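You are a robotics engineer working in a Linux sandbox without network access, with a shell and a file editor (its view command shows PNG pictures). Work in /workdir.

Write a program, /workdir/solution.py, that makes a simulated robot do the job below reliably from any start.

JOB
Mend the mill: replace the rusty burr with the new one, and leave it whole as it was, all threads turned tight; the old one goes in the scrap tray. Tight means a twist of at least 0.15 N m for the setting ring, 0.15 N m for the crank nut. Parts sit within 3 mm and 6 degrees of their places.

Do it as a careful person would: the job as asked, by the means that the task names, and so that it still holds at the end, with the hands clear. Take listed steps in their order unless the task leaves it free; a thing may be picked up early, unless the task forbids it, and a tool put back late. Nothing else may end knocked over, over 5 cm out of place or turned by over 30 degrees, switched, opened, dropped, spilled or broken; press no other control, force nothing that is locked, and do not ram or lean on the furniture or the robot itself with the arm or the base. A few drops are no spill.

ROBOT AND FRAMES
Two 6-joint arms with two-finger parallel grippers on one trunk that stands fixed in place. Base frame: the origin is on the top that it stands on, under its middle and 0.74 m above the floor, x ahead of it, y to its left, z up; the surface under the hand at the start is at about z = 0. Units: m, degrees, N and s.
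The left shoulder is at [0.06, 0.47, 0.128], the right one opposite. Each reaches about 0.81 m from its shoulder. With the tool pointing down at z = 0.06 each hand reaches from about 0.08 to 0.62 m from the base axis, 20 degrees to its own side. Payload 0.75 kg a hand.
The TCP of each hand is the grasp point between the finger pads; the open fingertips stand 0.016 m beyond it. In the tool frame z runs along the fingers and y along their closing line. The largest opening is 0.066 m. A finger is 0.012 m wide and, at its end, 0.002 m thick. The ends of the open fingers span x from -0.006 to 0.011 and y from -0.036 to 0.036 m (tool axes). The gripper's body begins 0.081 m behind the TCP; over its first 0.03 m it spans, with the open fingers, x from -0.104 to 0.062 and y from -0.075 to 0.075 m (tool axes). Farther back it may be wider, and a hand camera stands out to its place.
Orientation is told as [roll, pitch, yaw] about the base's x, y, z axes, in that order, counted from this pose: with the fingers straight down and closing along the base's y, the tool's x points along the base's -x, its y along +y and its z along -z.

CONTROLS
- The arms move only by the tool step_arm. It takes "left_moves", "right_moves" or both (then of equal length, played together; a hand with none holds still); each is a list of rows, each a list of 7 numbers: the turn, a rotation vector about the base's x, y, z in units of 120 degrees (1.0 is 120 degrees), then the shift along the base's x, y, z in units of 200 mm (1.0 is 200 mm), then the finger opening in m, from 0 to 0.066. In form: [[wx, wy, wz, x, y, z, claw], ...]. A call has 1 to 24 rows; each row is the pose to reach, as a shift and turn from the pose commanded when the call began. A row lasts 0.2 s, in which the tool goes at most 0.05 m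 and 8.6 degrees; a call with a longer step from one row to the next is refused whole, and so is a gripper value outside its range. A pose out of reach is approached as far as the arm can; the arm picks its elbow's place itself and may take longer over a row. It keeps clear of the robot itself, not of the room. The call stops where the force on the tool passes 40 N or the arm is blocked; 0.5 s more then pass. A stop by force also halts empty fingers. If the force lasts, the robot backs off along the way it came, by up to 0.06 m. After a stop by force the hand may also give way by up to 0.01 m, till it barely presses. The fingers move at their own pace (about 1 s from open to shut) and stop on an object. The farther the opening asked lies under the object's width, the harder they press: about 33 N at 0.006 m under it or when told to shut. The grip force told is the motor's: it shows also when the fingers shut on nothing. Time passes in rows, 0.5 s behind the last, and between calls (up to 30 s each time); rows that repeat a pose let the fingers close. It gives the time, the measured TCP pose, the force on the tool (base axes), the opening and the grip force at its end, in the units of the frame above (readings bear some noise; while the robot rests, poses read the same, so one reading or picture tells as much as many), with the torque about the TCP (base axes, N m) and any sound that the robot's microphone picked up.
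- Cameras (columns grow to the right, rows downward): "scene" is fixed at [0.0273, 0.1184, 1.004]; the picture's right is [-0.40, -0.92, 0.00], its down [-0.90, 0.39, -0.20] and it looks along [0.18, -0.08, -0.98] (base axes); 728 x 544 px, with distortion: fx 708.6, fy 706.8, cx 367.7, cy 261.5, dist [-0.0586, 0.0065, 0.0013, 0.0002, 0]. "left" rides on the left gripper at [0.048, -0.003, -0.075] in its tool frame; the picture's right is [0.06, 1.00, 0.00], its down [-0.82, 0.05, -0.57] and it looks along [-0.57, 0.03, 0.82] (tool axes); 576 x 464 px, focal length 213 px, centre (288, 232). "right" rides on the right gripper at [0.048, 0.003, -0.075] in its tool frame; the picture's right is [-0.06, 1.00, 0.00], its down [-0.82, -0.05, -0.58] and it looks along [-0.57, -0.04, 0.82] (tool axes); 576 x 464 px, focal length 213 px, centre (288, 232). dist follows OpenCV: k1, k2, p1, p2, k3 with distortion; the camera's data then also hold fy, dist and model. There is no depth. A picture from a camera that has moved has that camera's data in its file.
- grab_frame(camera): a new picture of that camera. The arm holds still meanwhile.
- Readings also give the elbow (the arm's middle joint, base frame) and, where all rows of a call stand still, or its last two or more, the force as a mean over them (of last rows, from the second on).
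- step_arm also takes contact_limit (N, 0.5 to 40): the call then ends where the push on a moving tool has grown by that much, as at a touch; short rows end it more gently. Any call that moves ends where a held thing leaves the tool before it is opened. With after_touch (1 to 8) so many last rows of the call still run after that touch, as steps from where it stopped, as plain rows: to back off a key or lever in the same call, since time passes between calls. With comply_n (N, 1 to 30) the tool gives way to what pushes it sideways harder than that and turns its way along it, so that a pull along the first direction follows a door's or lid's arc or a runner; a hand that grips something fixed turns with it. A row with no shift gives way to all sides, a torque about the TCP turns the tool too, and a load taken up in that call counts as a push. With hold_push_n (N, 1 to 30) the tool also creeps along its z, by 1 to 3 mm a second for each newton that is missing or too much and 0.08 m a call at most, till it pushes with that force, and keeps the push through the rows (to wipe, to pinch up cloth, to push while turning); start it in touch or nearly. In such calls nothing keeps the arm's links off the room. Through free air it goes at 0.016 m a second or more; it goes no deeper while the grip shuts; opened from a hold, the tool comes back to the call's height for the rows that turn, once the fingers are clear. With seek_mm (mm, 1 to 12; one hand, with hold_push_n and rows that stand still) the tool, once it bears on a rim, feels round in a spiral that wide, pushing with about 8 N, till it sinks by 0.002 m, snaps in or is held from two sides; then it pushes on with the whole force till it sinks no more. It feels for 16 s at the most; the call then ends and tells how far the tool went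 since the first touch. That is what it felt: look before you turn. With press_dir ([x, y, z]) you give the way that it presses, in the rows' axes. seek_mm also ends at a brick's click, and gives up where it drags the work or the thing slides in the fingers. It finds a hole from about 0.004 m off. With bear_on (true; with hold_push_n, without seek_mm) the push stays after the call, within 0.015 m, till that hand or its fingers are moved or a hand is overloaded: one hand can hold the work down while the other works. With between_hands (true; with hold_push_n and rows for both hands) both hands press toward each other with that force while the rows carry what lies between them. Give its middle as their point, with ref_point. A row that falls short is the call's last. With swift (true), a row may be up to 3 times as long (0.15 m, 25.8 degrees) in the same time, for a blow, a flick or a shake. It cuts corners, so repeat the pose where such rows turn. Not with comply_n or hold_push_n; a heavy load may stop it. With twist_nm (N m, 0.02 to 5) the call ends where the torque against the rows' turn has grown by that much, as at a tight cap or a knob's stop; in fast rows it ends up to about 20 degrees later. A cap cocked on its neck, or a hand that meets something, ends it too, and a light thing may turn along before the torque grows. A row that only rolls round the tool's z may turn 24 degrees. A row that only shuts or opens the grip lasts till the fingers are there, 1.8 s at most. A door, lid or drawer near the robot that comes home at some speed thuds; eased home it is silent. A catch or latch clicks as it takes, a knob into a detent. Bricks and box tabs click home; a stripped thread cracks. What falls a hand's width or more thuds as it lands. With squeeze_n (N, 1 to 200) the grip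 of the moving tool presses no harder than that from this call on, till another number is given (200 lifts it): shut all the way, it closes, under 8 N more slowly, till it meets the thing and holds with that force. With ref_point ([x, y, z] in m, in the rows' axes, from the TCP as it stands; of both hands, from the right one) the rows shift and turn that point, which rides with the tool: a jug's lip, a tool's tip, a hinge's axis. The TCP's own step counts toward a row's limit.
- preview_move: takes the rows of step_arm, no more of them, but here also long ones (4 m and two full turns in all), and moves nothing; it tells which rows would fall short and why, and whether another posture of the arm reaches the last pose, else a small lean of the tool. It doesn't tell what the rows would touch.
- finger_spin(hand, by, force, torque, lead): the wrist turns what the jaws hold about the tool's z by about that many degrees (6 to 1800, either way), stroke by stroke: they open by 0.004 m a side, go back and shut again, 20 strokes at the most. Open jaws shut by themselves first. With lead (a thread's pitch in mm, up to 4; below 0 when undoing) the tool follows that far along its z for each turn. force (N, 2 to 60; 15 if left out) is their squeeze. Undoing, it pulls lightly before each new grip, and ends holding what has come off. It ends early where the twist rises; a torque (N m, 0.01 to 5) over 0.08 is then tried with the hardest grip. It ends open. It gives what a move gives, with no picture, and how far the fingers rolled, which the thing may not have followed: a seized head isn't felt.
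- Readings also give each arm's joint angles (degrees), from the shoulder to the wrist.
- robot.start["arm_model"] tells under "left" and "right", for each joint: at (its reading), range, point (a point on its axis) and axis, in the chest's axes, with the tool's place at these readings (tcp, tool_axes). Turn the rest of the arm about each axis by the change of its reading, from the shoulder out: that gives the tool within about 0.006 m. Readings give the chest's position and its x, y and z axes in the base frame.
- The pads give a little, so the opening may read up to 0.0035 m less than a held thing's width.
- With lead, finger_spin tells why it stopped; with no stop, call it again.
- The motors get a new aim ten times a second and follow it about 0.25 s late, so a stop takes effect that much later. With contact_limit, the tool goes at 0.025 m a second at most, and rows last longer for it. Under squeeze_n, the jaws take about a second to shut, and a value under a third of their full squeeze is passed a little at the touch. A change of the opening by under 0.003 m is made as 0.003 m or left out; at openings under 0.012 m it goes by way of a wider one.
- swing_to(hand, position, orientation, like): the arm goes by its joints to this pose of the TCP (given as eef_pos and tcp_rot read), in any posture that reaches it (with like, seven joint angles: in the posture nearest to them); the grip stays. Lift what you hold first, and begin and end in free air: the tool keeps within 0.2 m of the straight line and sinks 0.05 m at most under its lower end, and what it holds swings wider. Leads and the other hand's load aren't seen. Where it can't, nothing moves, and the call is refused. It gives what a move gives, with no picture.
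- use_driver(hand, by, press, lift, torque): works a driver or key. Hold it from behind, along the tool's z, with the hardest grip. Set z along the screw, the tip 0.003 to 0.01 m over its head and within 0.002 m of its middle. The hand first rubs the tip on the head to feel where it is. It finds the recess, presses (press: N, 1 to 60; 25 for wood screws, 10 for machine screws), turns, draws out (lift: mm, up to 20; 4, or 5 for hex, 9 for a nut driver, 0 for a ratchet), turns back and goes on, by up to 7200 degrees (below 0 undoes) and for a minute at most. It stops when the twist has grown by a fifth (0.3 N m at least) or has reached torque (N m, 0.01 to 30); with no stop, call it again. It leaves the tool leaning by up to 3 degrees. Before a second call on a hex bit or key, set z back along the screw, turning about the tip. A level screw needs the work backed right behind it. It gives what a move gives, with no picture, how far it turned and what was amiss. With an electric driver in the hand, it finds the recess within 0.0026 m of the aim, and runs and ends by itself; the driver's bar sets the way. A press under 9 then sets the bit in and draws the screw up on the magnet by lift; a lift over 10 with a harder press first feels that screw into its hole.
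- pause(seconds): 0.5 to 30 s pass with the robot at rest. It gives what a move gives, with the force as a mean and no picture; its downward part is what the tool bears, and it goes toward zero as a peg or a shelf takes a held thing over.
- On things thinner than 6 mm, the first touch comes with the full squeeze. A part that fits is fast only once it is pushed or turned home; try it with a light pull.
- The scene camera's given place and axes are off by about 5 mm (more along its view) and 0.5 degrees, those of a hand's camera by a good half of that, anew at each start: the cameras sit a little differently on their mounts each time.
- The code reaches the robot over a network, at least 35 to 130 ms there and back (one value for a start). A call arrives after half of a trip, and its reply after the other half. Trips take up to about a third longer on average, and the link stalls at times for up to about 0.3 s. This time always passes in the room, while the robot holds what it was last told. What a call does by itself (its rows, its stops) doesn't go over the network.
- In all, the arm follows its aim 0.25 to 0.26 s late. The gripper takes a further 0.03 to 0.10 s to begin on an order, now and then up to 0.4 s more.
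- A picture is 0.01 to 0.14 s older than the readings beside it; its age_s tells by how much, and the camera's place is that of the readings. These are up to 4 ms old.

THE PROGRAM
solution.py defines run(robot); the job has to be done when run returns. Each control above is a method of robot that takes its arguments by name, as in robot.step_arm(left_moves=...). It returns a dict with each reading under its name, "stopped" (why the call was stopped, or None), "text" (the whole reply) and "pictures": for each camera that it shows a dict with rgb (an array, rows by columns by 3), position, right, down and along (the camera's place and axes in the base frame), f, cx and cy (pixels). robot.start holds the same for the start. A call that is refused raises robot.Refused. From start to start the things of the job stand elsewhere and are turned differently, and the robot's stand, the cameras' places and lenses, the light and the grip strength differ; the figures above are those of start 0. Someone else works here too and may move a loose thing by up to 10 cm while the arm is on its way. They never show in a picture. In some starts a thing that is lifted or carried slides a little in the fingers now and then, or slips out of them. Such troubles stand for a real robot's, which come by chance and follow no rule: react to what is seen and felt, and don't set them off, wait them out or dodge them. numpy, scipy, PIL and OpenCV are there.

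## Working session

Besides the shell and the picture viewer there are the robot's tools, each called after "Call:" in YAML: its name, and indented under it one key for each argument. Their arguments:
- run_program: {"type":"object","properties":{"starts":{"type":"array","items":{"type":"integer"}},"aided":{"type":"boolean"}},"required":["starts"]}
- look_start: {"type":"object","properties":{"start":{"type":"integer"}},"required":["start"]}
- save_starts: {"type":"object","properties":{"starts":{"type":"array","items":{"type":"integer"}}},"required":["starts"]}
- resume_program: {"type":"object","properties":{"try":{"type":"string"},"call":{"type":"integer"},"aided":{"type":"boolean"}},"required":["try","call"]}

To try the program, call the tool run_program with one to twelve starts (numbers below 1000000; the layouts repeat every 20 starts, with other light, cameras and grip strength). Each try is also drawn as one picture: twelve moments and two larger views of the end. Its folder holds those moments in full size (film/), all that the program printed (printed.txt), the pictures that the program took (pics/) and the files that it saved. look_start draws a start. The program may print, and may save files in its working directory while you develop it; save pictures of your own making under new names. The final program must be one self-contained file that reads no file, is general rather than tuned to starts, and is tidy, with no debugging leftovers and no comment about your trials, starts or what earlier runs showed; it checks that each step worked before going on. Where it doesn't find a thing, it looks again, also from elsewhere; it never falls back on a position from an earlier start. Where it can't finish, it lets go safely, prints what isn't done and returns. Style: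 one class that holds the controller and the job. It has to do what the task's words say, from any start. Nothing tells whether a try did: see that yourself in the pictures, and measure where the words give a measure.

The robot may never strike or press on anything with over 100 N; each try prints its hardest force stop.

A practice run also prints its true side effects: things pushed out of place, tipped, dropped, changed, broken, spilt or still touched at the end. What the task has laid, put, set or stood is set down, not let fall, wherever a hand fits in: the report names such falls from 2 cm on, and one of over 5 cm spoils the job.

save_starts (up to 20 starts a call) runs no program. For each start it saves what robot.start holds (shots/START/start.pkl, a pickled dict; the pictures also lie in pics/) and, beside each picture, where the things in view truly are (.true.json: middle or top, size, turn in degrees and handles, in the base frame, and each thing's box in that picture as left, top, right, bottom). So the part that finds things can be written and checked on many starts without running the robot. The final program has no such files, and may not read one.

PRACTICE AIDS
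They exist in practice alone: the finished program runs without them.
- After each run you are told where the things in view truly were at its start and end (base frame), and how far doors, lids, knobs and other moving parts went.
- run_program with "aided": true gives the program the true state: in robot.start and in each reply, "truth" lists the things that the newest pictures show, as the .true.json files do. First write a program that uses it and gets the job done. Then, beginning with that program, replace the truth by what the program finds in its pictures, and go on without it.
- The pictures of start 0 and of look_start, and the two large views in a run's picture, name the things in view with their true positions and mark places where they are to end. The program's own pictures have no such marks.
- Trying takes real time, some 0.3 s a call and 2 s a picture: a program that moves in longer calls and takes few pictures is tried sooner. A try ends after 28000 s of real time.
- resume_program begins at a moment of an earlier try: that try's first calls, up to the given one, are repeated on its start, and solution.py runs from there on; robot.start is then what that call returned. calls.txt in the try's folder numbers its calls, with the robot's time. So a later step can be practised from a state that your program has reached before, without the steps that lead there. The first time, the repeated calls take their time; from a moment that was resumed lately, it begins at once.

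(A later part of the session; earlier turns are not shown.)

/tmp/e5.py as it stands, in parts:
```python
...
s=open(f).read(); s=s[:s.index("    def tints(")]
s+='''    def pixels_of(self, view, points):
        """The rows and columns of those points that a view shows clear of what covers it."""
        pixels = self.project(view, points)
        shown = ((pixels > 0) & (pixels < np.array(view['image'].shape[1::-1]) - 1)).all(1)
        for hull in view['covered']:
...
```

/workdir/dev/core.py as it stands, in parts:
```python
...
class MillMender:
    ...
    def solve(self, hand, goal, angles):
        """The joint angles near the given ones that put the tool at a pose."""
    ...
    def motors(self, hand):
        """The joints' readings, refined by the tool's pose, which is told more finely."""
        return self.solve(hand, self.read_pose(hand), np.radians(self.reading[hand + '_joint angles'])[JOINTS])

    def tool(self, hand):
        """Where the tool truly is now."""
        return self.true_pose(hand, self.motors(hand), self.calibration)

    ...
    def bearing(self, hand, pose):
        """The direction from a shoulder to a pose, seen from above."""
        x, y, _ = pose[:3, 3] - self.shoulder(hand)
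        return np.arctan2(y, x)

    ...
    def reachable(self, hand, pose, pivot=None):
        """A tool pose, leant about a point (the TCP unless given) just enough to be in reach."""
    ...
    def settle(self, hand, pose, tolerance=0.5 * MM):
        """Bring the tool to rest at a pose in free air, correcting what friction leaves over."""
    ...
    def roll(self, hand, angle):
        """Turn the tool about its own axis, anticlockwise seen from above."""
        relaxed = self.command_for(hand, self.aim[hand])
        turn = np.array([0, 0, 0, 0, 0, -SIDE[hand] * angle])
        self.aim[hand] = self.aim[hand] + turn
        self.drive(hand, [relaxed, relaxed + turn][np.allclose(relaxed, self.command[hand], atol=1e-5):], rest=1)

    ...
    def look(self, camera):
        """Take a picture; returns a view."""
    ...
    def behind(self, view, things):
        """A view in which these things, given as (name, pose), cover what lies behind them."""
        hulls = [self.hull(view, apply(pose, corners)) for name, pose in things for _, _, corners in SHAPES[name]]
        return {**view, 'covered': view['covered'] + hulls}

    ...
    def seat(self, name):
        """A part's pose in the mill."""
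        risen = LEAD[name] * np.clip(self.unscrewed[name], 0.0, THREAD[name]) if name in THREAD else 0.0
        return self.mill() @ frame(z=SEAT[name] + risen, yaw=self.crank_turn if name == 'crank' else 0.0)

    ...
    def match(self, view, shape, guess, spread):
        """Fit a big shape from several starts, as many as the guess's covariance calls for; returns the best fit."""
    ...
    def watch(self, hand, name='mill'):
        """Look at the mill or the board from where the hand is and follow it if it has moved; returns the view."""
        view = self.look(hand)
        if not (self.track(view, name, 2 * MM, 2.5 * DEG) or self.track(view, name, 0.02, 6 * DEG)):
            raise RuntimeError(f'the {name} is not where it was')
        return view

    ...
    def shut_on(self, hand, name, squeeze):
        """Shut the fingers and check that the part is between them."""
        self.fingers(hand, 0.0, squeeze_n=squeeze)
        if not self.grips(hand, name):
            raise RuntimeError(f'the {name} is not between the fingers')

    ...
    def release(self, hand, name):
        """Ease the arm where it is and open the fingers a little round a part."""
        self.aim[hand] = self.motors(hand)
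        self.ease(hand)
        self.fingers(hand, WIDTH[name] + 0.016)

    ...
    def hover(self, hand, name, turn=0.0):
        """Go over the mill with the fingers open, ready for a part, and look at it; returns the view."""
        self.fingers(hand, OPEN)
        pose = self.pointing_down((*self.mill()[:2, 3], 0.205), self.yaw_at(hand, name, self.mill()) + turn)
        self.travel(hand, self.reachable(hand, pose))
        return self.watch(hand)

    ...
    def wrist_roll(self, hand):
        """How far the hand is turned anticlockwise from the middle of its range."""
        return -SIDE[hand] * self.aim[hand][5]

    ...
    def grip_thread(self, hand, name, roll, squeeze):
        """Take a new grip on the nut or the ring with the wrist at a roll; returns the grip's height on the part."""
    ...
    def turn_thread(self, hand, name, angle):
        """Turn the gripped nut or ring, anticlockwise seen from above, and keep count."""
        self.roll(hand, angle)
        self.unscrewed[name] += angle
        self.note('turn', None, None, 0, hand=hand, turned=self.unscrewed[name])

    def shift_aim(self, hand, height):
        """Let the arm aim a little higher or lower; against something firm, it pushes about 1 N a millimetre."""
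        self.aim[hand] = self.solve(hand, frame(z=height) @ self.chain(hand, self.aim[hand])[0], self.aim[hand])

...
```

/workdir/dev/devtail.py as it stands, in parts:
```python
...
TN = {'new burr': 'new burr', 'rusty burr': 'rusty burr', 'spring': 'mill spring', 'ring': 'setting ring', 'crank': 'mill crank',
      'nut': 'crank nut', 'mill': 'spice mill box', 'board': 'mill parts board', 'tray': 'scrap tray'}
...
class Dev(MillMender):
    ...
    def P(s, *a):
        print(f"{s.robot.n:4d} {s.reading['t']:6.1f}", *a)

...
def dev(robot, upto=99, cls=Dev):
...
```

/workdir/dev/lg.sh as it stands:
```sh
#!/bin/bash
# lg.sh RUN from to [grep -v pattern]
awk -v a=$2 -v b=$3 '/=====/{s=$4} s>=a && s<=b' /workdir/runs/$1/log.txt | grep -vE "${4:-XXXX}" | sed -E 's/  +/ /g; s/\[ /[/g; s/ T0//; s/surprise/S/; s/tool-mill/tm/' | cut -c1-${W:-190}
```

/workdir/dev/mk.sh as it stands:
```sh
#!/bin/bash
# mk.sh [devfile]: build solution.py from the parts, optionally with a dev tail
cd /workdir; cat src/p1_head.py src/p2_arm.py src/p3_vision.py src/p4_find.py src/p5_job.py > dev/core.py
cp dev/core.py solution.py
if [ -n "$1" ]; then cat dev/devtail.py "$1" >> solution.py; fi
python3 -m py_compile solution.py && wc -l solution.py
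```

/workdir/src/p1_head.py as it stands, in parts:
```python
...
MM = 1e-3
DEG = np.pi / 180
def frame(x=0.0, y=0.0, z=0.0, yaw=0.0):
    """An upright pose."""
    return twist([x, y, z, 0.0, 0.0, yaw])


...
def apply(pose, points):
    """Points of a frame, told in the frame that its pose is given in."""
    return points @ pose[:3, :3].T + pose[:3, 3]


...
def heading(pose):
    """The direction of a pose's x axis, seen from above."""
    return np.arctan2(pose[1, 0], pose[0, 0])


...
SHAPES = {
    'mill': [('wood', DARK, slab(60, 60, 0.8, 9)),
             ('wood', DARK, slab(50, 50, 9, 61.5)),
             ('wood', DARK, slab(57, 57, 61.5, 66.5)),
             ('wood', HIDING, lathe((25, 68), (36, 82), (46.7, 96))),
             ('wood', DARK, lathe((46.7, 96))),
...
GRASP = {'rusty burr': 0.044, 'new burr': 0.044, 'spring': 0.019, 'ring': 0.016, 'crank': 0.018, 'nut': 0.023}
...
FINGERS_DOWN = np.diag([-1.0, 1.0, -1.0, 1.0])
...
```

```bash
cd /workdir; W=150 dev/lg.sh 035_start42 1 3 "settle|slide|held|bare|board| turn " | sed -E 's/ err .*//'; W=170 dev/lg.sh 035_start50 2 3 "settle|slide|bare|board| turn " | sed -E 's/ err .*//'
```

```text
 32 53.4 ===== 1 take off the nut
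 35 58.9 mill r q0.84 at [341.1 3.3 -0.1] y110.8 t0.1
 40 65.3 mill r q0.78 at [340.5 3.1 0.0] y110.7 t0.2
 43 68.9 grip tm [-0.7 -0.2 172.6] roll -122 F [-6.2, -8.5, -0.2] Tz 0.04 w 0.0229 g 28.4 goal 172.0
 55 85.0 mill r q0.78 at [340.7 3.4 0.1] y110.7 t0.1
 60 91.4 grip tm [-1.3 1.1 170.9] roll -122 F [-2.4, -2.9, 0.5] Tz -0.01 w 0.0236 g 7.0 goal 172.6
 68 103.5 mill r q0.77 at [343.3 3.0 0.3] y112.8 t0.0
 72 108.8 grip tm [-0.5 -0.1 172.6] roll -122 F [2.2, 3.7, 7.3] Tz -0.05 w 0.0236 g 7.8 goal 173.2
 80 120.9 mill r q0.76 at [343.5 3.0 0.1] y112.8 t0.0
 88 130.5 grip tm [-0.7 -0.7 172.4] roll -122 F [6.7, 12.2, 3.4] Tz 0.01 w 0.0236 g 7.4 goal 173.9
 96 142.8 mill r q0.77 at [343.2 3.0 0.1] y113.0 t0.1
 105 153.2 grip tm [-0.9 0.2 176.9] roll -122 F [-1.7, -3.6, 2.9] Tz 0.0 w 0.0236 g 7.6 goal 174.5
 113 165.4 mill r q0.75 at [343.6 2.8 -0.1] y113.0 t0.1
 115 168.7 grip tm [-0.7 0.1 175.8] roll -122 F [-6.4, -10.8, 0.1] Tz -0.03 w 0.0239 g 8.1 goal 175.1
 123 180.8 mill r q0.75 at [344.1 3.0 0.2] y113.2 t0.0
 126 185.0 grip tm [-1.1 0.4 175.5] roll -122 F [1.6, 3.3, 9.7] Tz -0.03 w 0.0236 g 7.4 goal 175.8
 134 197.0 mill r q0.77 at [344.7 2.9 -0.0] y113.9 t0.0
 136 200.3 grip tm [-0.7 -0.0 176.8] roll -122 F [-6.1, -11.3, 0.1] Tz 0.01 w 0.0239 g 8.3 goal 176.4
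 145 211.7 lifted mill r q0.86 at [344.2 3.0 -1.3] y113.8 t0.6
 149 214.7 mill r q0.93 at [344.6 3.1 -0.4] y113.8 t0.1
 161 233.0 down nut at [344.6 -357.2 9.1] y21.3 t0.3
 165 236.1 there nut score 0.71
 166 237.2 CHECKPOINT after 1
 166 237.2 ===== 2 take off the crank
 170 244.5 mill r q0.84 at [344.9 2.8 -0.5] y113.9 t0.1
 170 244.5 crank r q0.67 at [344.7 3.4 136.5] y114.2 t6.3
 179 254.2 mill r q0.65 at [345.0 3.5 0.2] y113.7 t0.1
 189 263.5 mill r q0.76 at [345.0 3.1 0.3] y114.2 t0.1
 200 279.5 down crank at [229.9 -333.4 7.4] y9.4 t0.5
 204 282.4 there crank score 0.6
 205 283.6 CHECKPOINT after 2
 205 283.6 ===== 3 take off the ring
 209 291.0 mill r q0.86 at [344.8 3.1 -0.4] y113.7 t0.1
 214 297.9 mill r q0.85 at [344.7 3.1 -0.3] y113.8 t0.1
 223 307.8 grip tm [-0.4 -0.7 141.4] roll -134 F [0.3, -0.4, 2.9] Tz 0.0 w 0.0291 g 28.2 goal 143.0
 236 325.5 mill r q0.84 at [344.8 3.2 0.0] y113.8 t0.1
 239 329.9 grip tm [-0.5 -0.0 145.3] roll -134 F [0.6, 1.9, 0.6] Tz -0.02 w 0.0298 g 8.0 goal 144.2
 247 342.3 mill r q0.85 at [344.8 3.0 0.1] y113.8 t0.1
 252 349.4 grip tm [-0.8 1.8 145.0] roll -134 F [0.8, 2.2, 0.0] Tz 0.01 w 0.0298 g 8.8 goal 145.5
 260 362.0 mill r q0.79 at [340.2 5.1 -0.1] y124.7 t0.1
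 263 366.4 grip tm [-0.9 1.0 148.6] roll -134 F [-0.8, 0.6, -1.5] Tz -0.01 w 0.0295 g 7.6 goal 146.7
 272 378.0 lifted mill r q0.83 at [339.3 5.8 0.1] y124.8 t0.7
 277 381.7 mill r q0.96 at [340.0 5.5 -0.8] y124.8 t0.2
 290 399.8 down ring at [365.7 -198.8 9.3] y41.2 t0.4
 294 402.9 there ring score 0.64
 295 403.9 CHECKPOINT after 3
 176 253.3 ===== 2 take off the crank
 180 260.6 mill r q0.90 at [389.2 -9.1 -0.3] y119.1 t0.0
 180 260.6 crank r q0.58 at [389.2 -9.0 137.4] y120.5 t1.5
 185 265.9 mill r q0.74 at [389.3 -9.3 0.1] y118.4 t0.1
 194 274.2 mill r q0.81 at [389.9 -9.0 0.7] y118.8 t0.1
 194 274.2 held crank r q0.51 at [389.9 -8.5 178.5] y119.4 t5.5
 197 280.5 held crank r q0.67 at [296.8 -353.9 72.5] y24.9 t0.9
 204 289.0 down crank at [298.7 -354.2 10.6] y25.9 t0.7
 208 292.1 there crank score 0.6
 209 293.3 CHECKPOINT after 2
 209 293.3 ===== 3 take off the ring
 213 300.6 mill r q0.89 at [389.1 -9.0 -0.1] y119.1 t0.1
 218 307.6 mill r q0.83 at [388.8 -8.5 -0.5] y119.3 t0.1
 227 317.4 grip tm [-0.9 0.9 144.3] roll -132 F [0.9, 2.6, -0.1] Tz 0.02 w 0.0288 g 26.6 goal 143.0
Trouble: the right arm stopped: stopped in row 2 (right hand): the held thing left the tool; the commanded pose is now the measured one
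 231 322.1 RECOVER
 236 328.1 mill s q0.93 at [390.4 -10.4 -11.3] y119.2 t0.5
 236 328.1 tray s q0.70 at [344.8 176.6 1.0] y126.7 t0.5
 240 337.8 mill r q0.89 at [389.4 -9.2 -0.0] y118.9 t0.1
 245 344.7 mill r q0.83 at [389.6 -8.5 0.1] y119.1 t0.1
 254 354.5 grip tm [-0.7 0.6 141.0] roll -132 F [-1.1, -0.8, 1.2] Tz -0.05 w 0.029 g 27.1 goal 143.2
 267 372.3 mill r q0.78 at [389.5 -8.9 -0.6] y119.2 t0.0
 271 377.8 grip tm [-0.4 0.4 139.9] roll -132 F [-2.2, -2.9, 1.3] Tz 0.06 w 0.0296 g 7.9 goal 144.4
 276 381.9 mill r q0.80 at [389.5 -8.8 -0.4] y119.2 t0.0
 280 387.4 grip tm [-0.5 0.6 144.8] roll -132 F [-1.9, -3.4, -0.2] Tz -0.01 w 0.0296 g 7.3 goal 144.4
 288 400.8 mill r q0.74 at [389.5 -8.8 -0.2] y119.2 t0.0
 292 406.5 grip tm [-0.4 0.4 145.7] roll -132 F [2.0, 2.7, 0.3] Tz -0.03 w 0.0298 g 7.5 goal 145.6
 300 420.3 mill r q0.81 at [389.7 -8.9 -0.1] y119.4 t0.0
 306 428.1 grip tm [-1.1 0.0 147.0] roll -132 F [-3.1, -2.1, -1.6] Tz 0.0 w 0.0301 g 7.4 goal 146.8
 317 442.2 lifted mill r q0.81 at [388.9 -9.1 0.2] y119.3 t0.8
 323 447.2 mill r q0.96 at [390.1 -8.8 -0.7] y119.3 t0.2
 323 447.2 held ring r q0.62 at [390.2 -8.0 167.8] y-149.4 t3.7
 327 456.3 held ring r q0.70 at [448.6 -224.4 76.0] y32.4 t0.8
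 332 462.2 down ring at [448.4 -226.0 16.6] y32.3 t0.2
Trouble: something lies under the ring
 332 462.2 RECOVER
 336 467.6 mill s q0.95 at [390.6 -10.4 -11.2] y119.5 t0.5
 336 467.6 tray s q0.70 at [344.9 176.9 0.1] y126.7 t0.5
 339 473.9 held ring r q0.73 at [448.5 -226.4 73.5] y31.9 t0.3
 348 483.0 down ring at [449.0 -226.1 9.4] y31.8 t0.2
 352 486.2 there ring score 0.52
 353 487.2 CHECKPOINT after 3
```

```bash
cd /workdir; cat > dev/t2.py <<'E'


class X(Dev):
    def probe(s, hand, name, tag=''):
        view = s.behind(s.look(hand), [(name, s.seat(name))])
        spread = np.diag([4 * MM, 4 * MM, 3 * MM, 2 * DEG, 2 * DEG, 4 * DEG]) ** 2
        mill, q, _ = s.match(view, SHAPES['mill'], s.seen, spread)
        s.seen = frame(*mill[:2, 3], 0, heading(mill))
        b = frame(*s.mill()[:2, 3], 0, s.bearing(hand, s.mill()))
        bi = np.linalg.inv(b); m = bi @ mill; t = bi @ s.tool(hand)
        top = apply(m, np.array([0, 0, .165]))
        ecc = np.linalg.solve(t @ FINGERS_DOWN, np.r_[top, 1])[:3]
        r = s.reading; F = b[:3, :3].T @ r[hand + '_contact_force']; T = b[:3, :3].T @ r[hand + '_torque']
        N = [x for x in view['truth'] if x['name'] == TN[name]]
        s.P(tag, f"roll {s.wrist_roll(hand) / DEG:5.0f} q{q:.2f} mill(r,t,z) {m[:3, 3] * 1e3} lean {m[:2, 2] / DEG} yaw {(heading(mill) - heading(s.mill())) / DEG:.1f} tool {t[:3, 3] * 1e3} ax {-t[:2, 2] / DEG} ecc {ecc * 1e3} F {F} T {np.round(T, 2).tolist()} w {r[hand + '_width']}", [(x.get('yaw'), x.get('tilt')) for x in N])

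    def unscrew(s, hand, name):
        s.hover(hand, name)
        s.grip_thread(hand, name, -119 * DEG, 200)
        s.shift_aim(hand, -0.008)
        for _ in range(4):
            s.turn_thread(hand, name, 15 * DEG)
        for dx, sq in ((0, 9), (-3, 9), (3, 9), (-3, 25)):
            s.P('--- dx', dx, 'squeeze', sq)
            foot = s.seat(name)[2, 3]
            s.release(hand, name)
            s.roll(hand, -119 * DEG - s.wrist_roll(hand))
            s.watch(hand)
            s.seen = s.mill()
            yaw = s.bearing(hand, s.mill()) + s.wrist_roll(hand)
            s.settle(hand, s.reachable(hand, frame(*s.mill()[:2, 3], foot + GRASP[name], yaw) @ frame(dx * MM) @ FINGERS_DOWN))
            s.probe(hand, name, 'open')
            s.shut_on(hand, name, sq)
            s.aim[hand] = s.motors(hand)
            s.probe(hand, name, 'shut')
            for k in range(7):
                s.roll(hand, 40 * DEG); s.unscrewed[name] += 40 * DEG
                s.probe(hand, name, 'turn')
            s.release(hand, name)
            s.probe(hand, name, 'open')
        raise ValueError('end')


def run(robot):
    dev(robot, 2, X)
E
dev/mk.sh dev/t2.py
```

```text
1627 solution.py
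```

Call:
resume_program:
  try: "035_start90"
  call: 32
  aided: true

```text
start 90: the program ran to its end; ended at 330 s after 271 calls; force stops 0; side effects: none; picture: runs/036_start90/film.png
truly, at the start (base frame, m): spice mill box middle [0.373, -0.006, 0.08], turned 110.0 degrees; new burr middle [0.322, -0.179, 0.029], turned -177.0 degrees; mill crank middle [0.359, 0.033, 0.157], turned 110.0 degrees; setting ring middle [0.373, -0.006, 0.132], turned 110.0 degrees; crank nut middle [0.373, -0.006, 0.161], turned 110.0 degrees; rusty burr middle [0.373, -0.006, 0.091], turned 110.0 degrees; scrap tray top [0.346, 0.183, 0.004], turned 126.0 degrees; scrap tray middle [0.346, 0.183, 0.012], turned 126.0 degrees; mill parts board middle [0.366, -0.291, 0.009], turned 77.0 degrees
truly, at the end (base frame, m): spice mill box middle [0.402, -0.021, 0.08], turned 127.0 degrees; new burr middle [0.322, -0.179, 0.029], turned -177.0 degrees; mill crank middle [0.376, 0.014, 0.153], turned 127.0 degrees; setting ring middle [0.402, -0.021, 0.132], turned 127.0 degrees; crank nut middle [0.402, -0.021, 0.165], turned 168.0 degrees; rusty burr middle [0.402, -0.021, 0.091], turned 127.0 degrees; scrap tray top [0.346, 0.183, 0.004], turned 126.0 degrees; scrap tray middle [0.346, 0.183, 0.012], turned 126.0 degrees; mill parts board middle [0.366, -0.291, 0.009], turned 77.0 degrees
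recover at call 90
recover at call 157
FAILED
```

```bash
cd /workdir; W=230 dev/lg.sh 036_start90 1 1 "settle" | sed -E 's/ err .*//' | head -110
```

```text
 32 51.2 ===== 1 take off the nut
 35 56.2 mill r q0.81 at [380.2 -8.4 0.4] y110.1 t0.0
 40 62.2 mill r q0.79 at [379.9 -8.6 0.1] y110.8 t0.2
 49 71.2 grip tm [-1.0 -0.8 173.6] roll -115 F [-0.5, -0.5, -0.5] Tz 0.06 w 0.0232 g 29.1 goal 172.0
 50 72.4 turn tm [-1.1 -1.0 173.3] roll -100 F [-2.5, -2.7, 3.0] Tz -0.08 w 0.0235 g 29.2 turned 15.0
 51 73.3 turn tm [-1.1 -1.0 173.2] roll -85 F [1.5, 2.7, 6.8] Tz -0.04 w 0.0235 g 29.4 turned 30.0
 52 74.3 turn tm [-1.1 -1.0 173.2] roll -70 F [3.2, 5.6, 10.9] Tz -0.01 w 0.0235 g 29.1 turned 45.0
 53 75.4 turn tm [-1.1 -1.0 173.2] roll -55 F [1.4, 2.4, 7.9] Tz -0.03 w 0.0232 g 29.1 turned 60.0
 53 75.4 --- dx 0 squeeze 9
 57 78.5 mill r q0.78 at [380.3 -8.3 0.3] y110.6 t0.1
 60 80.8 open roll -115 q0.87 mill(r,t,z) [-0.3 -0.9 -0.8] lean [0.4 0.7] yaw -0.1 tool [0.4 -0.1 173.5] ax [-6.1 -0.1] ecc [-0.8 -1.2 -9.3] F [-10.0 0.5 -4.4] T [0.04, -0.13, 0.01] w 0.0384 [(170.0, 0)]
 62 83.2 shut roll -115 q0.88 mill(r,t,z) [-0.4 -1.1 -0.7] lean [0.4 0.8] yaw -0.1 tool [-0.6 0.9 173.3] ax [-5.5 -0.0] ecc [-0.6 0.2 -9.0] F [-14.2 0.1 -0.3] T [0.04, -0.08, -0.01] w 0.0239 [(170.0, 0)]
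 64 85.0 turn roll -75 q0.88 mill(r,t,z) [0.6 -0.8 -0.8] lean [-0.4 0.6] yaw -0.1 tool [-1.1 0.9 173.4] ax [-5.3 -0.0] ecc [-0.2 -0.2 -9.2] F [-4.4 0.6 -0.5] T [-0.0, -0.09, -0.04] w 0.0239 [(-149.0, 0)]
 66 86.7 turn roll -35 q0.92 mill(r,t,z) [1.2 -0.8 -0.6] lean [-0.8 0.6] yaw -0.1 tool [-1.1 0.9 172.8] ax [-5.3 -0.0] ecc [-0.5 -0.6 -8.4] F [7.3 0.2 5.9] T [0.01, 0.2, -0.03] w 0.0237 [(-108.0, 0)]
 68 88.9 turn roll 5 q0.87 mill(r,t,z) [1.7 -0.0 -0.4] lean [-1.1 -0.1] yaw -0.1 tool [-1.1 0.4 173.0] ax [-5.3 0.1] ecc [-1.0 -0.6 -8.4] F [-2.9 -0.1 0.3] T [0.11, -0.05, 0.0] w 0.0235 [(-68.0, 0)]
 70 90.5 turn roll 45 q0.88 mill(r,t,z) [1.9 0.4 0.0] lean [-1.2 -0.3] yaw -0.4 tool [-1.3 0.0 173.5] ax [-5.2 -0.0] ecc [-1.2 0.3 -8.4] F [-5.7 -0.3 -0.9] T [0.19, 0.02, -0.04] w 0.0237 [(-29.0, 0)]
 72 92.2 turn roll 85 q0.92 mill(r,t,z) [0.8 1.0 -0.7] lean [-0.4 -0.8] yaw -0.2 tool [-1.1 0.0 173.4] ax [-5.3 -0.0] ecc [-1.3 -0.3 -9.2] F [0.4 0.1 -0.8] T [-0.01, 0.1, -0.09] w 0.0237 [(12.0, 0)]
 74 93.8 turn roll 125 q0.97 mill(r,t,z) [-0.4 0.9 -0.3] lean [0.4 -0.8] yaw -0.2 tool [-1.0 -0.0 173.5] ax [-5.6 0.0] ecc [-1.6 -0.2 -9.0] F [8.1 -0.1 3.2] T [0.02, 0.16, -0.02] w 0.0237 [(53.0, 0)]
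 76 95.3 turn roll 165 q0.92 mill(r,t,z) [-0.8 0.4 -0.9] lean [0.7 -0.4] yaw -0.2 tool [-0.8 0.1 174.1] ax [-5.5 0.0] ecc [-1.3 0.5 -10.2] F [-3.4 0.3 -0.7] T [-0.06, 0.03, -0.09] w 0.0235 [(93.0, 0)]
 79 97.9 open roll 164 q0.92 mill(r,t,z) [-0.7 0.7 -0.8] lean [0.7 -0.4] yaw -0.2 tool [-0.4 0.0 173.7] ax [-5.6 0.0] ecc [-0.9 0.3 -9.7] F [7.5 0.1 2.2] T [0.06, 0.14, 0.0] w 0.0384 [(93.0, 0)]
 79 97.9 --- dx -3 squeeze 9
 83 103.3 mill r q0.75 at [380.7 -8.2 0.1] y110.7 t0.1
 85 104.6 open roll -116 q0.86 mill(r,t,z) [-0.6 -0.7 -0.5] lean [0.4 0.7] yaw -0.1 tool [1.2 2.9 171.7] ax [-6.0 -0.0] ecc [2.1 -0.5 -7.1] F [1.5 -0.1 -0.7] T [-0.03, -0.07, 0.02] w 0.0384 [(93.0, 0)]
 87 106.8 shut roll -116 q0.89 mill(r,t,z) [-0.2 -0.5 -0.9] lean [0.4 0.7] yaw -0.1 tool [1.3 5.1 172.3] ax [-6.2 -0.0] ecc [3.8 0.5 -8.1] F [8.2 1.0 0.5] T [0.07, 0.07, -0.01] w 0.0232 [(93.0, 0)]
 89 109.1 turn roll -76 q0.87 mill(r,t,z) [0.8 -0.4 -0.3] lean [0.2 -0.0] yaw -0.1 tool [-0.7 10.9 172.7] ax [-5.7 -0.2] ecc [11.5 -1.0 -8.1] F [-14.2 1.6 -3.0] T [-0.0, -0.14, -0.07] w 0.0186 [(102.0, 1)]
 !! 90 step_arm stopped in row 3 (right hand): the held thing left the tool; the commanded pose is now the measured one ["right joints allow a turn about the tool's z of: [130.0, -210.0]", 'stopped in row 3 (right hand): the held 
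Trouble: the right arm stopped: stopped in row 3 (right hand): the held thing left the tool; the commanded pose is now the measured one
 90 111.5 RECOVER
 95 116.9 board s q0.91 at [370.9 -293.0 5.4] y76.8 t0.2
 95 116.9 mill s q0.88 at [380.7 -8.6 -0.0] y110.6 t0.6
 95 116.9 tray s q0.61 at [353.2 179.2 -8.4] y126.6 t0.3
 99 125.9 mill r q0.82 at [380.7 -8.2 -0.9] y110.1 t0.1
 104 133.2 mill r q0.82 at [381.0 -7.7 0.4] y110.6 t0.1
 113 142.3 grip tm [0.7 -0.4 171.1] roll -115 F [5.2, 7.0, 2.5] Tz 0.0 w 0.0232 g 28.7 goal 172.8
 114 143.5 turn tm [-1.0 -0.8 170.5] roll -100 F [0.9, 1.1, 6.7] Tz 0.0 w 0.0232 g 29.2 turned 395.0
 115 144.5 turn tm [-1.0 -0.7 170.4] roll -85 F [1.2, 3.5, 8.6] Tz -0.04 w 0.0232 g 29.0 turned 410.0
 116 145.4 turn tm [-1.0 -0.6 170.4] roll -70 F [-3.6, -3.4, 2.3] Tz -0.05 w 0.023 g 29.1 turned 425.0
 117 146.4 turn tm [-0.9 -0.6 170.4] roll -55 F [-0.9, -1.4, 4.5] Tz -0.09 w 0.023 g 28.7 turned 440.0
 117 146.4 --- dx 0 squeeze 9
 121 149.5 mill r q0.76 at [381.0 -7.8 0.3] y110.7 t0.1
 126 153.7 open roll -115 q0.85 mill(r,t,z) [-0.0 -0.7 -0.4] lean [0.3 0.7] yaw -0.0 tool [-0.3 0.3 173.4] ax [-6.1 0.1] ecc [-1.0 -0.3 -8.9] F [-9.4 0.9 -2.8] T [-0.01, -0.09, -0.03] w 0.0391 [(114.0, 0)]
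 128 156.2 shut roll -115 q0.89 mill(r,t,z) [-0.1 -0.7 -0.5] lean [0.3 0.7] yaw -0.0 tool [0.2 2.3 168.9] ax [-5.7 -0.2] ecc [0.7 0.6 -4.5] F [-5.8 0.8 -0.1] T [-0.01, -0.18, 0.01] w 0.0237 [(112.0, 0)]
 130 158.0 turn roll -75 q0.88 mill(r,t,z) [0.9 -0.6 -0.9] lean [-0.4 0.5] yaw 0.1 tool [-1.0 2.8 169.3] ax [-5.5 -0.3] ecc [2.0 -0.2 -5.3] F [3.8 -0.0 3.7] T [0.06, 0.2, -0.03] w 0.0237 [(149.0, 0)]
 132 159.6 turn roll -35 q0.94 mill(r,t,z) [1.3 -1.1 -0.2] lean [-0.3 0.4] yaw 0.4 tool [-1.1 1.1 169.6] ax [-5.3 -0.3] ecc [1.5 -0.2 -5.0] F [-10.9 0.8 -1.2] T [-0.0, -0.09, -0.03] w 0.0235 [(-171.0, 0)]
 134 161.2 turn roll 5 q0.89 mill(r,t,z) [3.0 -2.9 -0.2] lean [-1.2 -0.1] yaw 2.6 tool [-1.3 -2.7 169.5] ax [-5.3 0.1] ecc [0.4 -0.5 -4.8] F [-0.2 -2.5 1.7] T [0.05, 0.13, -0.05] w 0.0235 [(-135.0, 0)]
 136 162.8 turn roll 45 q0.81 mill(r,t,z) [3.0 -2.8 -0.3] lean [-1.1 -0.5] yaw 2.4 tool [-0.7 -3.7 169.4] ax [-5.4 0.1] ecc [-0.3 -0.3 -4.7] F [3.8 -0.6 2.9] T [0.05, 0.13, -0.07] w 0.0235 [(-97.0, 0)]
 138 164.4 turn roll 85 q0.93 mill(r,t,z) [1.9 -2.0 -0.8] lean [-0.5 -0.8] yaw 2.6 tool [-0.3 -3.8 169.4] ax [-5.7 0.0] ecc [-0.4 -0.4 -5.3] F [1.3 -1.8 -0.7] T [0.04, 0.24, -0.02] w 0.0235 [(-56.0, 0)]
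 140 166.1 turn roll 125 q0.97 mill(r,t,z) [0.8 -2.1 -0.2] lean [0.3 -0.8] yaw 2.6 tool [0.8 -3.8 169.7] ax [-5.9 0.1] ecc [-0.8 -0.2 -5.1] F [9.0 -0.8 3.6] T [0.1, 0.15, -0.03] w 0.0235 [(-16.0, 0)]
 142 167.8 turn roll 165 q0.93 mill(r,t,z) [0.3 -2.8 -0.8] lean [0.6 -0.4] yaw 2.6 tool [1.0 -3.2 170.2] ax [-6.0 0.1] ecc [-0.8 0.4 -6.2] F [3.9 -0.9 -0.5] T [-0.01, 0.13, -0.06] w 0.0235 [(24.0, 0)]
 145 170.1 open roll 164 q0.93 mill(r,t,z) [0.7 -2.5 -0.8] lean [0.6 -0.4] yaw 2.6 tool [1.1 -3.3 170.3] ax [-5.7 0.1] ecc [-0.7 0.2 -6.2] F [0.6 -0.4 0.1] T [0.03, 0.07, 0.03] w 0.0384 [(24.0, 0)]
 145 170.1 --- dx -3 squeeze 9
 149 175.4 mill r q0.77 at [384.2 -8.8 0.0] y113.4 t0.1
 152 177.7 open roll -116 q0.85 mill(r,t,z) [-0.1 -0.6 -0.9] lean [0.3 0.6] yaw -0.0 tool [1.7 2.4 172.8] ax [-6.5 -0.1] ecc [2.1 -1.2 -8.5] F [1.6 0.4 -1.3] T [-0.08, -0.02, -0.03] w 0.0384 [(24.0, 0)]
 154 179.9 shut roll -116 q0.90 mill(r,t,z) [-0.3 -0.8 -0.4] lean [0.2 0.7] yaw -0.0 tool [1.4 5.1 173.5] ax [-6.5 -0.3] ecc [4.4 0.2 -8.7] F [-6.8 0.1 -4.8] T [0.09, -0.09, 0.0] w 0.0232 [(24.0, 0)]
 156 182.2 turn roll -76 q0.90 mill(r,t,z) [0.9 -0.7 0.2] lean [0.2 0.1] yaw 0.0 tool [-0.3 7.2 173.9] ax [-6.1 -0.3] ecc [7.7 -0.8 -8.7] F [6.3 0.0 6.6] T [0.0, 0.31, -0.06] w 0.0219 [(51.0, 1)]
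 !! 157 step_arm stopped in row 3 (right hand): the held thing left the tool; the commanded pose is now the measured one ["right joints allow a turn about the tool's z of: [130.0, -210.0]", 'stopped in row 3 (right hand): the held
Trouble: the right arm stopped: stopped in row 3 (right hand): the held thing left the tool; the commanded pose is now the measured one
 157 184.4 RECOVER
 162 189.8 board s q0.91 at [370.9 -293.0 5.4] y76.8 t0.2
 162 189.8 mill s q0.87 at [385.2 -10.0 0.2] y114.0 t0.6
 162 189.8 tray s q0.61 at [352.8 179.0 -6.9] y126.6 t0.3
 166 198.8 mill r q0.82 at [385.6 -8.4 0.2] y113.7 t0.1
 171 206.0 mill r q0.81 at [385.0 -8.8 -0.0] y114.1 t0.0
 175 210.1 grip tm [-1.0 -0.4 174.3] roll -115 F [-4.6, -4.7, 1.4] Tz 0.04 w 0.0235 g 29.1 goal 173.7
 176 211.2 turn tm [-1.3 -0.6 174.1] roll -100 F [-1.2, -1.9, 1.3] Tz -0.05 w 0.0235 g 28.5 turned 775.0
 177 212.2 turn tm [-1.4 -0.6 174.1] roll -85 F [-4.1, -4.3, 3.2] Tz -0.01 w 0.0235 g 29.0 turned 790.0
 178 213.2 turn tm [-1.4 -0.7 174.1] roll -70 F [0.6, 1.2, 8.0] Tz -0.02 w 0.0235 g 29.0 turned 805.0
 179 214.1 turn tm [-1.4 -0.8 174.0] roll -55 F [1.6, 3.1, 9.1] Tz -0.03 w 0.0235 g 28.9 turned 820.0
 179 214.1 --- dx 0 squeeze 9
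 183 217.2 mill r q0.76 at [385.1 -9.2 0.3] y114.1 t0.1
 191 224.5 open roll -115 q0.86 mill(r,t,z) [-0.1 -0.7 -0.9] lean [0.3 0.6] yaw -0.0 tool [-0.3 0.4 173.2] ax [-6.3 0.1] ecc [-0.6 -0.3 -9.2] F [-10.9 -0.2 -2.9] T [-0.07, -0.13, 0.01] w 0.0384 [(142.0, 0)]
 193 226.7 shut roll -115 q0.87 mill(r,t,z) [-0.0 -0.8 -0.9] lean [0.2 0.7] yaw 0.0 tool [0.4 1.9 168.4] ax [-6.0 0.1] ecc [0.5 0.1 -4.3] F [-9.8 -0.0 -2.7] T [0.03, -0.18, -0.02] w 0.0235 [(142.0, 0)]
 195 228.6 turn roll -75 q0.81 mill(r,t,z) [0.8 -0.9 -0.6] lean [-0.4 0.7] yaw 0.0 tool [-0.6 2.1 168.5] ax [-5.8 0.0] ecc [0.9 -0.3 -4.1] F [-6.4 0.7 0.3] T [0.03, -0.18, -0.01] w 0.0235 [(-179.0, 0)]
 197 230.3 turn roll -35 q0.89 mill(r,t,z) [2.4 -3.2 -0.5] lean [-0.8 0.5] yaw 1.9 tool [-1.0 -0.8 168.4] ax [-5.8 0.2] ecc [1.0 -0.2 -4.0] F [4.7 -0.2 4.1] T [-0.03, 0.19, -0.03] w 0.0237 [(-139.0, 0)]
 199 232.0 turn roll 5 q0.89 mill(r,t,z) [2.9 -1.9 -0.4] lean [-1.2 -0.3] yaw 2.1 tool [-0.9 -2.0 168.0] ax [-5.8 0.3] ecc [0.1 -0.7 -3.4] F [-10.7 -0.1 -2.1] T [0.05, -0.16, -0.05] w 0.0235 [(-99.0, 0)]
 201 233.7 turn roll 45 q0.84 mill(r,t,z) [3.0 -1.7 -0.4] lean [-1.1 -0.4] yaw 1.7 tool [-0.6 -2.7 168.2] ax [-5.8 0.2] ecc [-0.1 -0.2 -3.6] F [-10.4 0.4 -1.4] T [0.11, -0.09, -0.03] w 0.0235 [(-59.0, 0)]
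 203 235.4 turn roll 85 q0.94 mill(r,t,z) [1.9 -1.2 -1.2] lean [-0.5 -0.8] yaw 1.9 tool [0.1 -2.9 168.2] ax [-6.0 0.2] ecc [-0.4 0.0 -4.4] F [2.0 -0.4 -0.3] T [0.0, 0.22, -0.03] w 0.0235 [(-19.0, 0)]
 205 237.1 turn roll 125 q0.95 mill(r,t,z) [0.9 -1.1 -0.4] lean [0.2 -0.7] yaw 1.9 tool [0.5 -2.6 168.7] ax [-6.0 0.3] ecc [-0.8 -0.3 -4.2] F [-7.3 -0.5 -1.3] T [-0.06, -0.08, -0.06] w 0.0237 [(21.0, 0)]
 207 238.8 turn roll 165 q0.95 mill(r,t,z) [0.6 -1.8 -1.0] lean [0.6 -0.4] yaw 1.9 tool [1.0 -2.3 169.4] ax [-6.1 0.3] ecc [-1.0 0.4 -5.5] F [-3.7 -1.2 -0.4] T [0.08, -0.01, -0.04] w 0.0235 [(62.0, 0)]
 210 241.1 open roll 164 q0.94 mill(r,t,z) [0.5 -1.5 -1.2] lean [0.6 -0.4] yaw 1.9 tool [1.1 -2.3 169.5] ax [-6.1 0.2] ecc [-0.6 0.2 -5.8] F [0.7 -0.3 0.3] T [0.03, 0.08, 0.01] w 0.0384 [(62.0, 0)]
 210 241.1 --- dx -3 squeeze 9
 214 246.4 mill r q0.76 at [387.5 -9.4 -0.1] y116.0 t0.1
 221 252.7 open roll -116 q0.86 mill(r,t,z) [-0.3 -0.9 -1.2] lean [0.2 0.6] yaw 0.0 tool [1.2 2.3 174.0] ax [-7.3 -0.0] ecc [2.4 -1.1 -10.0] F [14.6 0.0 3.7] T [-0.01, 0.14, 0.03] w 0.0384 [(62.0, 0)]
 223 255.1 shut roll -116 q0.89 mill(r,t,z) [-0.3 -1.0 -1.0] lean [0.2 0.6] yaw 0.0 tool [0.7 4.0 174.1] ax [-7.3 -0.2] ecc [3.7 0.2 -10.0] F [2.1 0.6 -0.1] T [0.11, -0.01, 0.01] w 0.0239 [(62.0, 0)]
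 225 257.1 turn roll -76 q0.85 mill(r,t,z) [0.7 -1.0 -0.4] lean [0.0 0.2] yaw 0.1 tool [-0.4 4.3 174.4] ax [-7.0 -0.2] ecc [4.6 -0.8 -9.8] F [-3.7 0.2 -0.1] T [0.04, -0.06, -0.05] w 0.0237 [(100.0, 1)]
 227 258.9 turn roll -36 q0.85 mill(r,t,z) [4.2 -6.0 0.7] lean [-0.4 1.0] yaw 4.2 tool [-1.5 0.9 174.0] ax [-6.7 0.1] ecc [5.3 -0.8 -8.8] F [-3.1 -1.1 -0.8] T [0.08, 0.11, -0.01] w 0.0225 [(134.0, 1)]
 229 261.0 turn roll 4 q0.89 mill(r,t,z) [8.3 -11.7 0.7] lean [-1.1 0.9] yaw 10.1 tool [-0.8 -8.6 172.9] ax [-6.9 0.3] ecc [5.0 -0.4 -8.0] F [5.7 -3.0 2.7] T [0.0, 0.17, -0.02] w 0.0221 [(174.0, 1)]
 231 263.2 turn roll 44 q0.79 mill(r,t,z) [7.9 -11.1 1.6] lean [-0.5 1.5] yaw 10.5 tool [0.1 -11.1 173.1] ax [-7.2 0.4] ecc [7.0 0.1 -7.3] F [3.8 -3.8 0.5] T [0.1, 0.23, -0.02] w 0.0214 [(-153.0, 2)]
 233 265.4 turn roll 84 q0.92 mill(r,t,z) [9.0 -10.2 2.5] lean [-2.2 2.2] yaw 12.6 tool [0.4 -12.5 175.2] ax [-7.3 0.4] ecc [8.7 0.4 -8.1] F [-4.6 -2.9 0.4] T [0.04, 0.04, -0.04] w 0.0207 [(-117.0, 3)]
 235 267.1 turn roll 124 q0.93 mill(r,t,z) [8.5 -8.6 4.0] lean [-3.4 0.2] yaw 13.4 tool [1.3 -14.5 175.8] ax [-7.6 0.6] ecc [7.3 -0.2 -6.7] F [-7.0 -2.8 0.3] T [-0.06, -0.09, -0.01] w 0.0207 [(-77.0, 4)]
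 237 268.7 turn roll 164 q0.93 mill(r,t,z) [8.4 -9.2 3.2] lean [-3.9 0.8] yaw 13.3 tool [3.6 -9.1 176.7] ax [-8.3 0.5] ecc [8.0 0.4 -7.9] F [13.7 -2.7 5.7] T [-0.06, 0.1, -0.01] w 0.0207 [(-37.0, 5)]
 240 271.0 open roll 164 q0.94 mill(r,t,z) [7.9 -9.5 -0.6] lean [0.6 -0.6] yaw 12.9 tool [4.3 -8.5 177.2] ax [-8.4 0.5] ecc [-4.0 1.2 -13.5] F [0.1 -0.3 -0.2] T [-0.01, 0.04, 0.0] w 0.0386 [(-35.0, 0)]
 240 271.0 --- dx 3 squeeze 9
 244 276.3 mill r q0.28 at [398.2 -7.0 1.9] y125.2 t0.2
 244 276.3 mill r q0.78 at [400.7 -8.3 -0.1] y129.0 t0.1
 253 286.3 open roll -115 q0.87 mill(r,t,z) [-0.0 -0.9 -0.9] lean [0.2 0.7] yaw 0.1 tool [-1.7 -2.1 177.3] ax [-9.0 0.0] ecc [-3.0 -1.5 -13.4] F [-4.1 -0.4 0.1] T [0.07, 0.14, 0.04] w 0.0386 [(-35.0, 0)]
 255 288.6 shut roll -115 q0.88 mill(r,t,z) [-0.1 -1.0 -1.1] lean [0.2 0.8] yaw 0.1 tool [-1.4 -0.2 172.6] ax [-8.4 -0.1] ecc [-1.5 -0.3 -9.0] F [-11.9 0.7 -0.9] T [-0.05, -0.15, 0.01] w 0.0239 [(-35.0, 0)]
 257 290.4 turn roll -75 q0.82 mill(r,t,z) [1.2 -1.1 -0.3] lean [-0.7 0.7] yaw 0.1 tool [-1.0 -0.3 172.7] ax [-8.5 -0.1] ecc [-1.4 -0.7 -7.9] F [-4.3 0.3 0.3] T [0.06, -0.19, -0.04] w 0.0239 [(5.0, 0)]
 259 292.0 turn roll -35 q0.83 mill(r,t,z) [1.8 -1.2 -0.5] lean [-1.0 0.7] yaw -0.1 tool [-0.9 -0.2 173.2] ax [-8.6 -0.1] ecc [-1.9 -0.2 -8.5] F [0.5 -0.5 -0.3] T [0.1, 0.12, -0.04] w 0.0237 [(46.0, 0)]
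 261 294.1 turn roll 5 q0.86 mill(r,t,z) [1.8 0.6 -0.4] lean [-1.2 -0.4] yaw 0.3 tool [-0.8 0.2 173.5] ax [-8.7 -0.2] ecc [-2.2 -0.8 -8.6] F [-0.5 -0.3 0.3] T [0.02, -0.12, -0.04] w 0.0235 [(86.0, 0)]
 263 295.6 turn roll 45 q0.87 mill(r,t,z) [1.9 0.7 -0.2] lean [-1.2 -0.4] yaw 0.1 tool [-0.9 0.6 173.8] ax [-8.5 -0.2] ecc [-2.1 0.3 -8.8] F [-9.0 -0.1 -2.0] T [0.03, -0.15, -0.02] w 0.0237 [(126.0, 0)]
 265 297.3 turn roll 85 q0.87 mill(r,t,z) [1.5 0.8 -0.4] lean [-0.8 -0.7] yaw -0.0 tool [-1.3 0.9 173.5] ax [-8.5 -0.1] ecc [-2.1 0.7 -8.9] F [1.6 0.9 0.0] T [0.13, -0.02, 0.02] w 0.0239 [(166.0, 0)]
 267 298.9 turn roll 125 q0.93 mill(r,t,z) [0.0 1.0 -1.0] lean [0.1 -0.7] yaw 0.0 tool [-1.6 0.7 173.4] ax [-8.5 -0.1] ecc [-1.8 0.3 -9.6] F [2.2 -0.3 -0.2] T [0.01, -0.07, -0.05] w 0.0237 [(-153.0, 0)]
 269 300.4 turn roll 165 q0.99 mill(r,t,z) [-0.6 0.5 -1.1] lean [0.6 -0.4] yaw -0.0 tool [-1.9 0.4 173.1] ax [-8.5 -0.0] ecc [-2.0 0.5 -9.5] F [8.4 -0.3 7.1] T [-0.01, 0.17, -0.05] w 0.0235 [(-113.0, 0)]
 272 302.6 open roll 165 q0.95 mill(r,t,z) [-0.6 0.9 -0.9] lean [0.6 -0.5] yaw 0.0 tool [-1.4 0.3 169.9] ax [-8.5 -0.0] ecc [-1.7 0.3 -6.1] F [11.4 -0.1 3.2] T [0.03, 0.13, 0.03] w 0.0384 [(-113.0, 0)]
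 272 302.6 --- dx -3 squeeze 25
 276 308.2 mill r q0.80 at [400.8 -8.4 -0.2] y129.0 t0.1
 282 313.5 open roll -116 q0.87 mill(r,t,z) [-0.1 -0.8 -0.8] lean [0.2 0.8] yaw 0.0 tool [1.8 2.3 174.4] ax [-9.8 0.3] ecc [2.3 -2.3 -9.8] F [12.3 0.0 2.9] T [0.02, 0.13, 0.01] w 0.0384 [(-113.0, 0)]
 284 315.1 shut roll -115 q0.88 mill(r,t,z) [0.2 -0.7 -1.2] lean [0.1 0.7] yaw 0.1 tool [1.0 4.9 173.6] ax [-9.6 0.3] ecc [4.2 -0.3 -9.6] F [-5.9 0.6 -4.9] T [0.03, -0.2, 0.0] w 0.023 [(-113.0, 0)]
 286 317.0 turn roll -75 q0.84 mill(r,t,z) [1.4 -0.9 0.3] lean [-0.1 0.5] yaw 0.1 tool [-0.7 5.1 173.7] ax [-9.1 0.1] ecc [4.4 -0.5 -8.5] F [-1.4 -0.3 1.1] T [-0.01, 0.33, -0.1] w 0.0232 [(-72.0, 1)]
```

```bash
cd /workdir; for r in runs/029_* runs/034_* runs/035_*; do grep -B2 "lifted mill" $r/log.txt | sed -E 's/  +/ /g' | awk -v r=$(basename $r) '/ turn /{for(i=1;i<=NF;i++){if($i=="Tz")t=$(i+1); if($i=="roll")ro=$(i+1)}; s=s" "$NF"@"ro":"t} /lifted/{s=s" L|"} END{print r, s}'; done; grep -h "Trouble\|!!" runs/034_*/log.txt | cut -c1-110 | sed -E 's/[0-9]+//g' | sort | uniq -c
```

```text
029_start10  2198.6@126:-0.01 2232.5@160:-0.04 L| 1120.0@113:-0.01 1165.0@158:-0.04 L|
029_start13  2263.9@145:0.05 2278.7@160:-0.03 L| 1182.0@153:-0.01 1189.1@160:-0.04 L|
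029_start14  2217.5@123:0.01 2254.5@160:-0.01 L| 1128.6@110:-0.02 1173.6@155:0.04 L|
029_start15  2264.2@145:0.02 2279.3@160:0.05 L| 1181.9@152:0.05 1189.4@160:0.01 L|
029_start16  2210.4@124:-0.01 2246.3@160:-0.01 L| 1125.5@111:-0.02 1170.5@156:-0.04 L|
029_start17  2200.4@126:-0.02 2234.7@160:-0.01 L| 1119.9@113:-0.01 1164.9@158:0.03 L|
029_start19  2254.8@146:-0.02 2268.8@160:0.0 L| 1181.0@154:0.01 1187.3@160:-0.01 L|
029_start2  2217.6@123:0.03 2254.6@160:-0.01 L| 1129.7@110:-0.01 1174.7@155:-0.01 L|
029_start4  2209.0@124:0.0 2245.0@160:0.0 L| 1124.5@112:-0.04 1169.5@157:-0.01 L|
029_start6  2253.2@146:0.0 2267.0@160:-0.06 L| 1179.2@154:0.0 1185.4@160:0.02 L|
029_start8  2250.3@147:-0.01 2263.8@160:-0.03 L| 1178.1@154:0.0 1184.1@160:-0.03 L|
029_start9  2223.2@122:-0.01 2261.5@160:-0.03 L| 1176.4@154:-0.02 1181.9@160:0.0 L|
034_start40  2252.0@146:-0.01 2265.7@160:-0.02 L| 1179.1@154:0.0 1185.3@160:0.01 L|
034_start41  2252.8@146:0.02 2266.8@160:0.01 L| 2311.8@-79:-0.28 L| 1179.7@154:-0.03 1186.1@160:-0.02 L|
034_start42  2217.1@122:0.0 2254.6@160:-0.05 L| 1128.7@110:-0.04 1173.7@155:0.0 L|
034_start43  2208.0@125:-0.02 2243.4@160:-0.01 L| 1124.5@112:-0.02 1169.5@157:-0.01 L|
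034_start44  2210.8@124:0.01 2246.9@160:-0.03 L| 1125.7@112:0.0 1170.7@157:-0.01 L|
034_start45  2254.8@146:0.03 2269.1@160:-0.01 L| 1180.8@154:0.02 1187.3@160:-0.04 L|
034_start47  2266.2@145:-0.04 2281.3@160:-0.03 L| 1183.9@152:0.03 1191.6@160:-0.02 L|
034_start50  2198.2@126:0.02 2232.0@160:0.02 L| 1120.3@114:0.0 1165.3@159:-0.04 L|
034_start58  2216.0@123:-0.02 2252.8@160:-0.05 L| 1128.5@111:0.01 1173.5@156:0.0 L|
034_start62  2215.3@123:-0.05 2252.3@160:-0.01 L| 1128.9@111:0.0 1173.9@156:-0.02 L|
034_start70  2199.0@126:-0.01 2233.1@160:-0.03 L| 1120.2@113:0.01 1165.2@158:0.02 L|
034_start90  2196.2@126:0.0 2229.9@160:-0.01 L| 1298.7@139:-0.02 1320.0@160:-0.01 L|
035_start42  2217.4@123:0.02 2254.4@160:-0.05 L| 1129.3@110:-0.01 1174.3@155:0.0 L|
035_start50  2198.1@126:0.02 2231.9@160:-0.02 L| 1189.9@139:-0.02 1211.3@160:0.0 L|
035_start70  2199.0@126:-0.05 2233.1@160:-0.03 L| 2503.1@151:0.0 2512.1@160:-0.03 L| 1120.0@113:-0.02 1165.0@158:0.0 L|
035_start90  2196.9@126:-0.01 2230.7@160:-0.04 L| 1119.2@114:-0.03 1164.2@159:-0.02 L|
      4    !!  step_arm stopped in row  (right hand): the held thing left the tool; the commanded pose is now the 
     10 Trouble: the crank does not show on the mill
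      4 Trouble: the right arm stopped: stopped in row  (right hand): the held thing left the tool; the commanded pos
      2 Trouble: the spring does not go onto the shaft
      1 Trouble: the spring is not between the fingers
```

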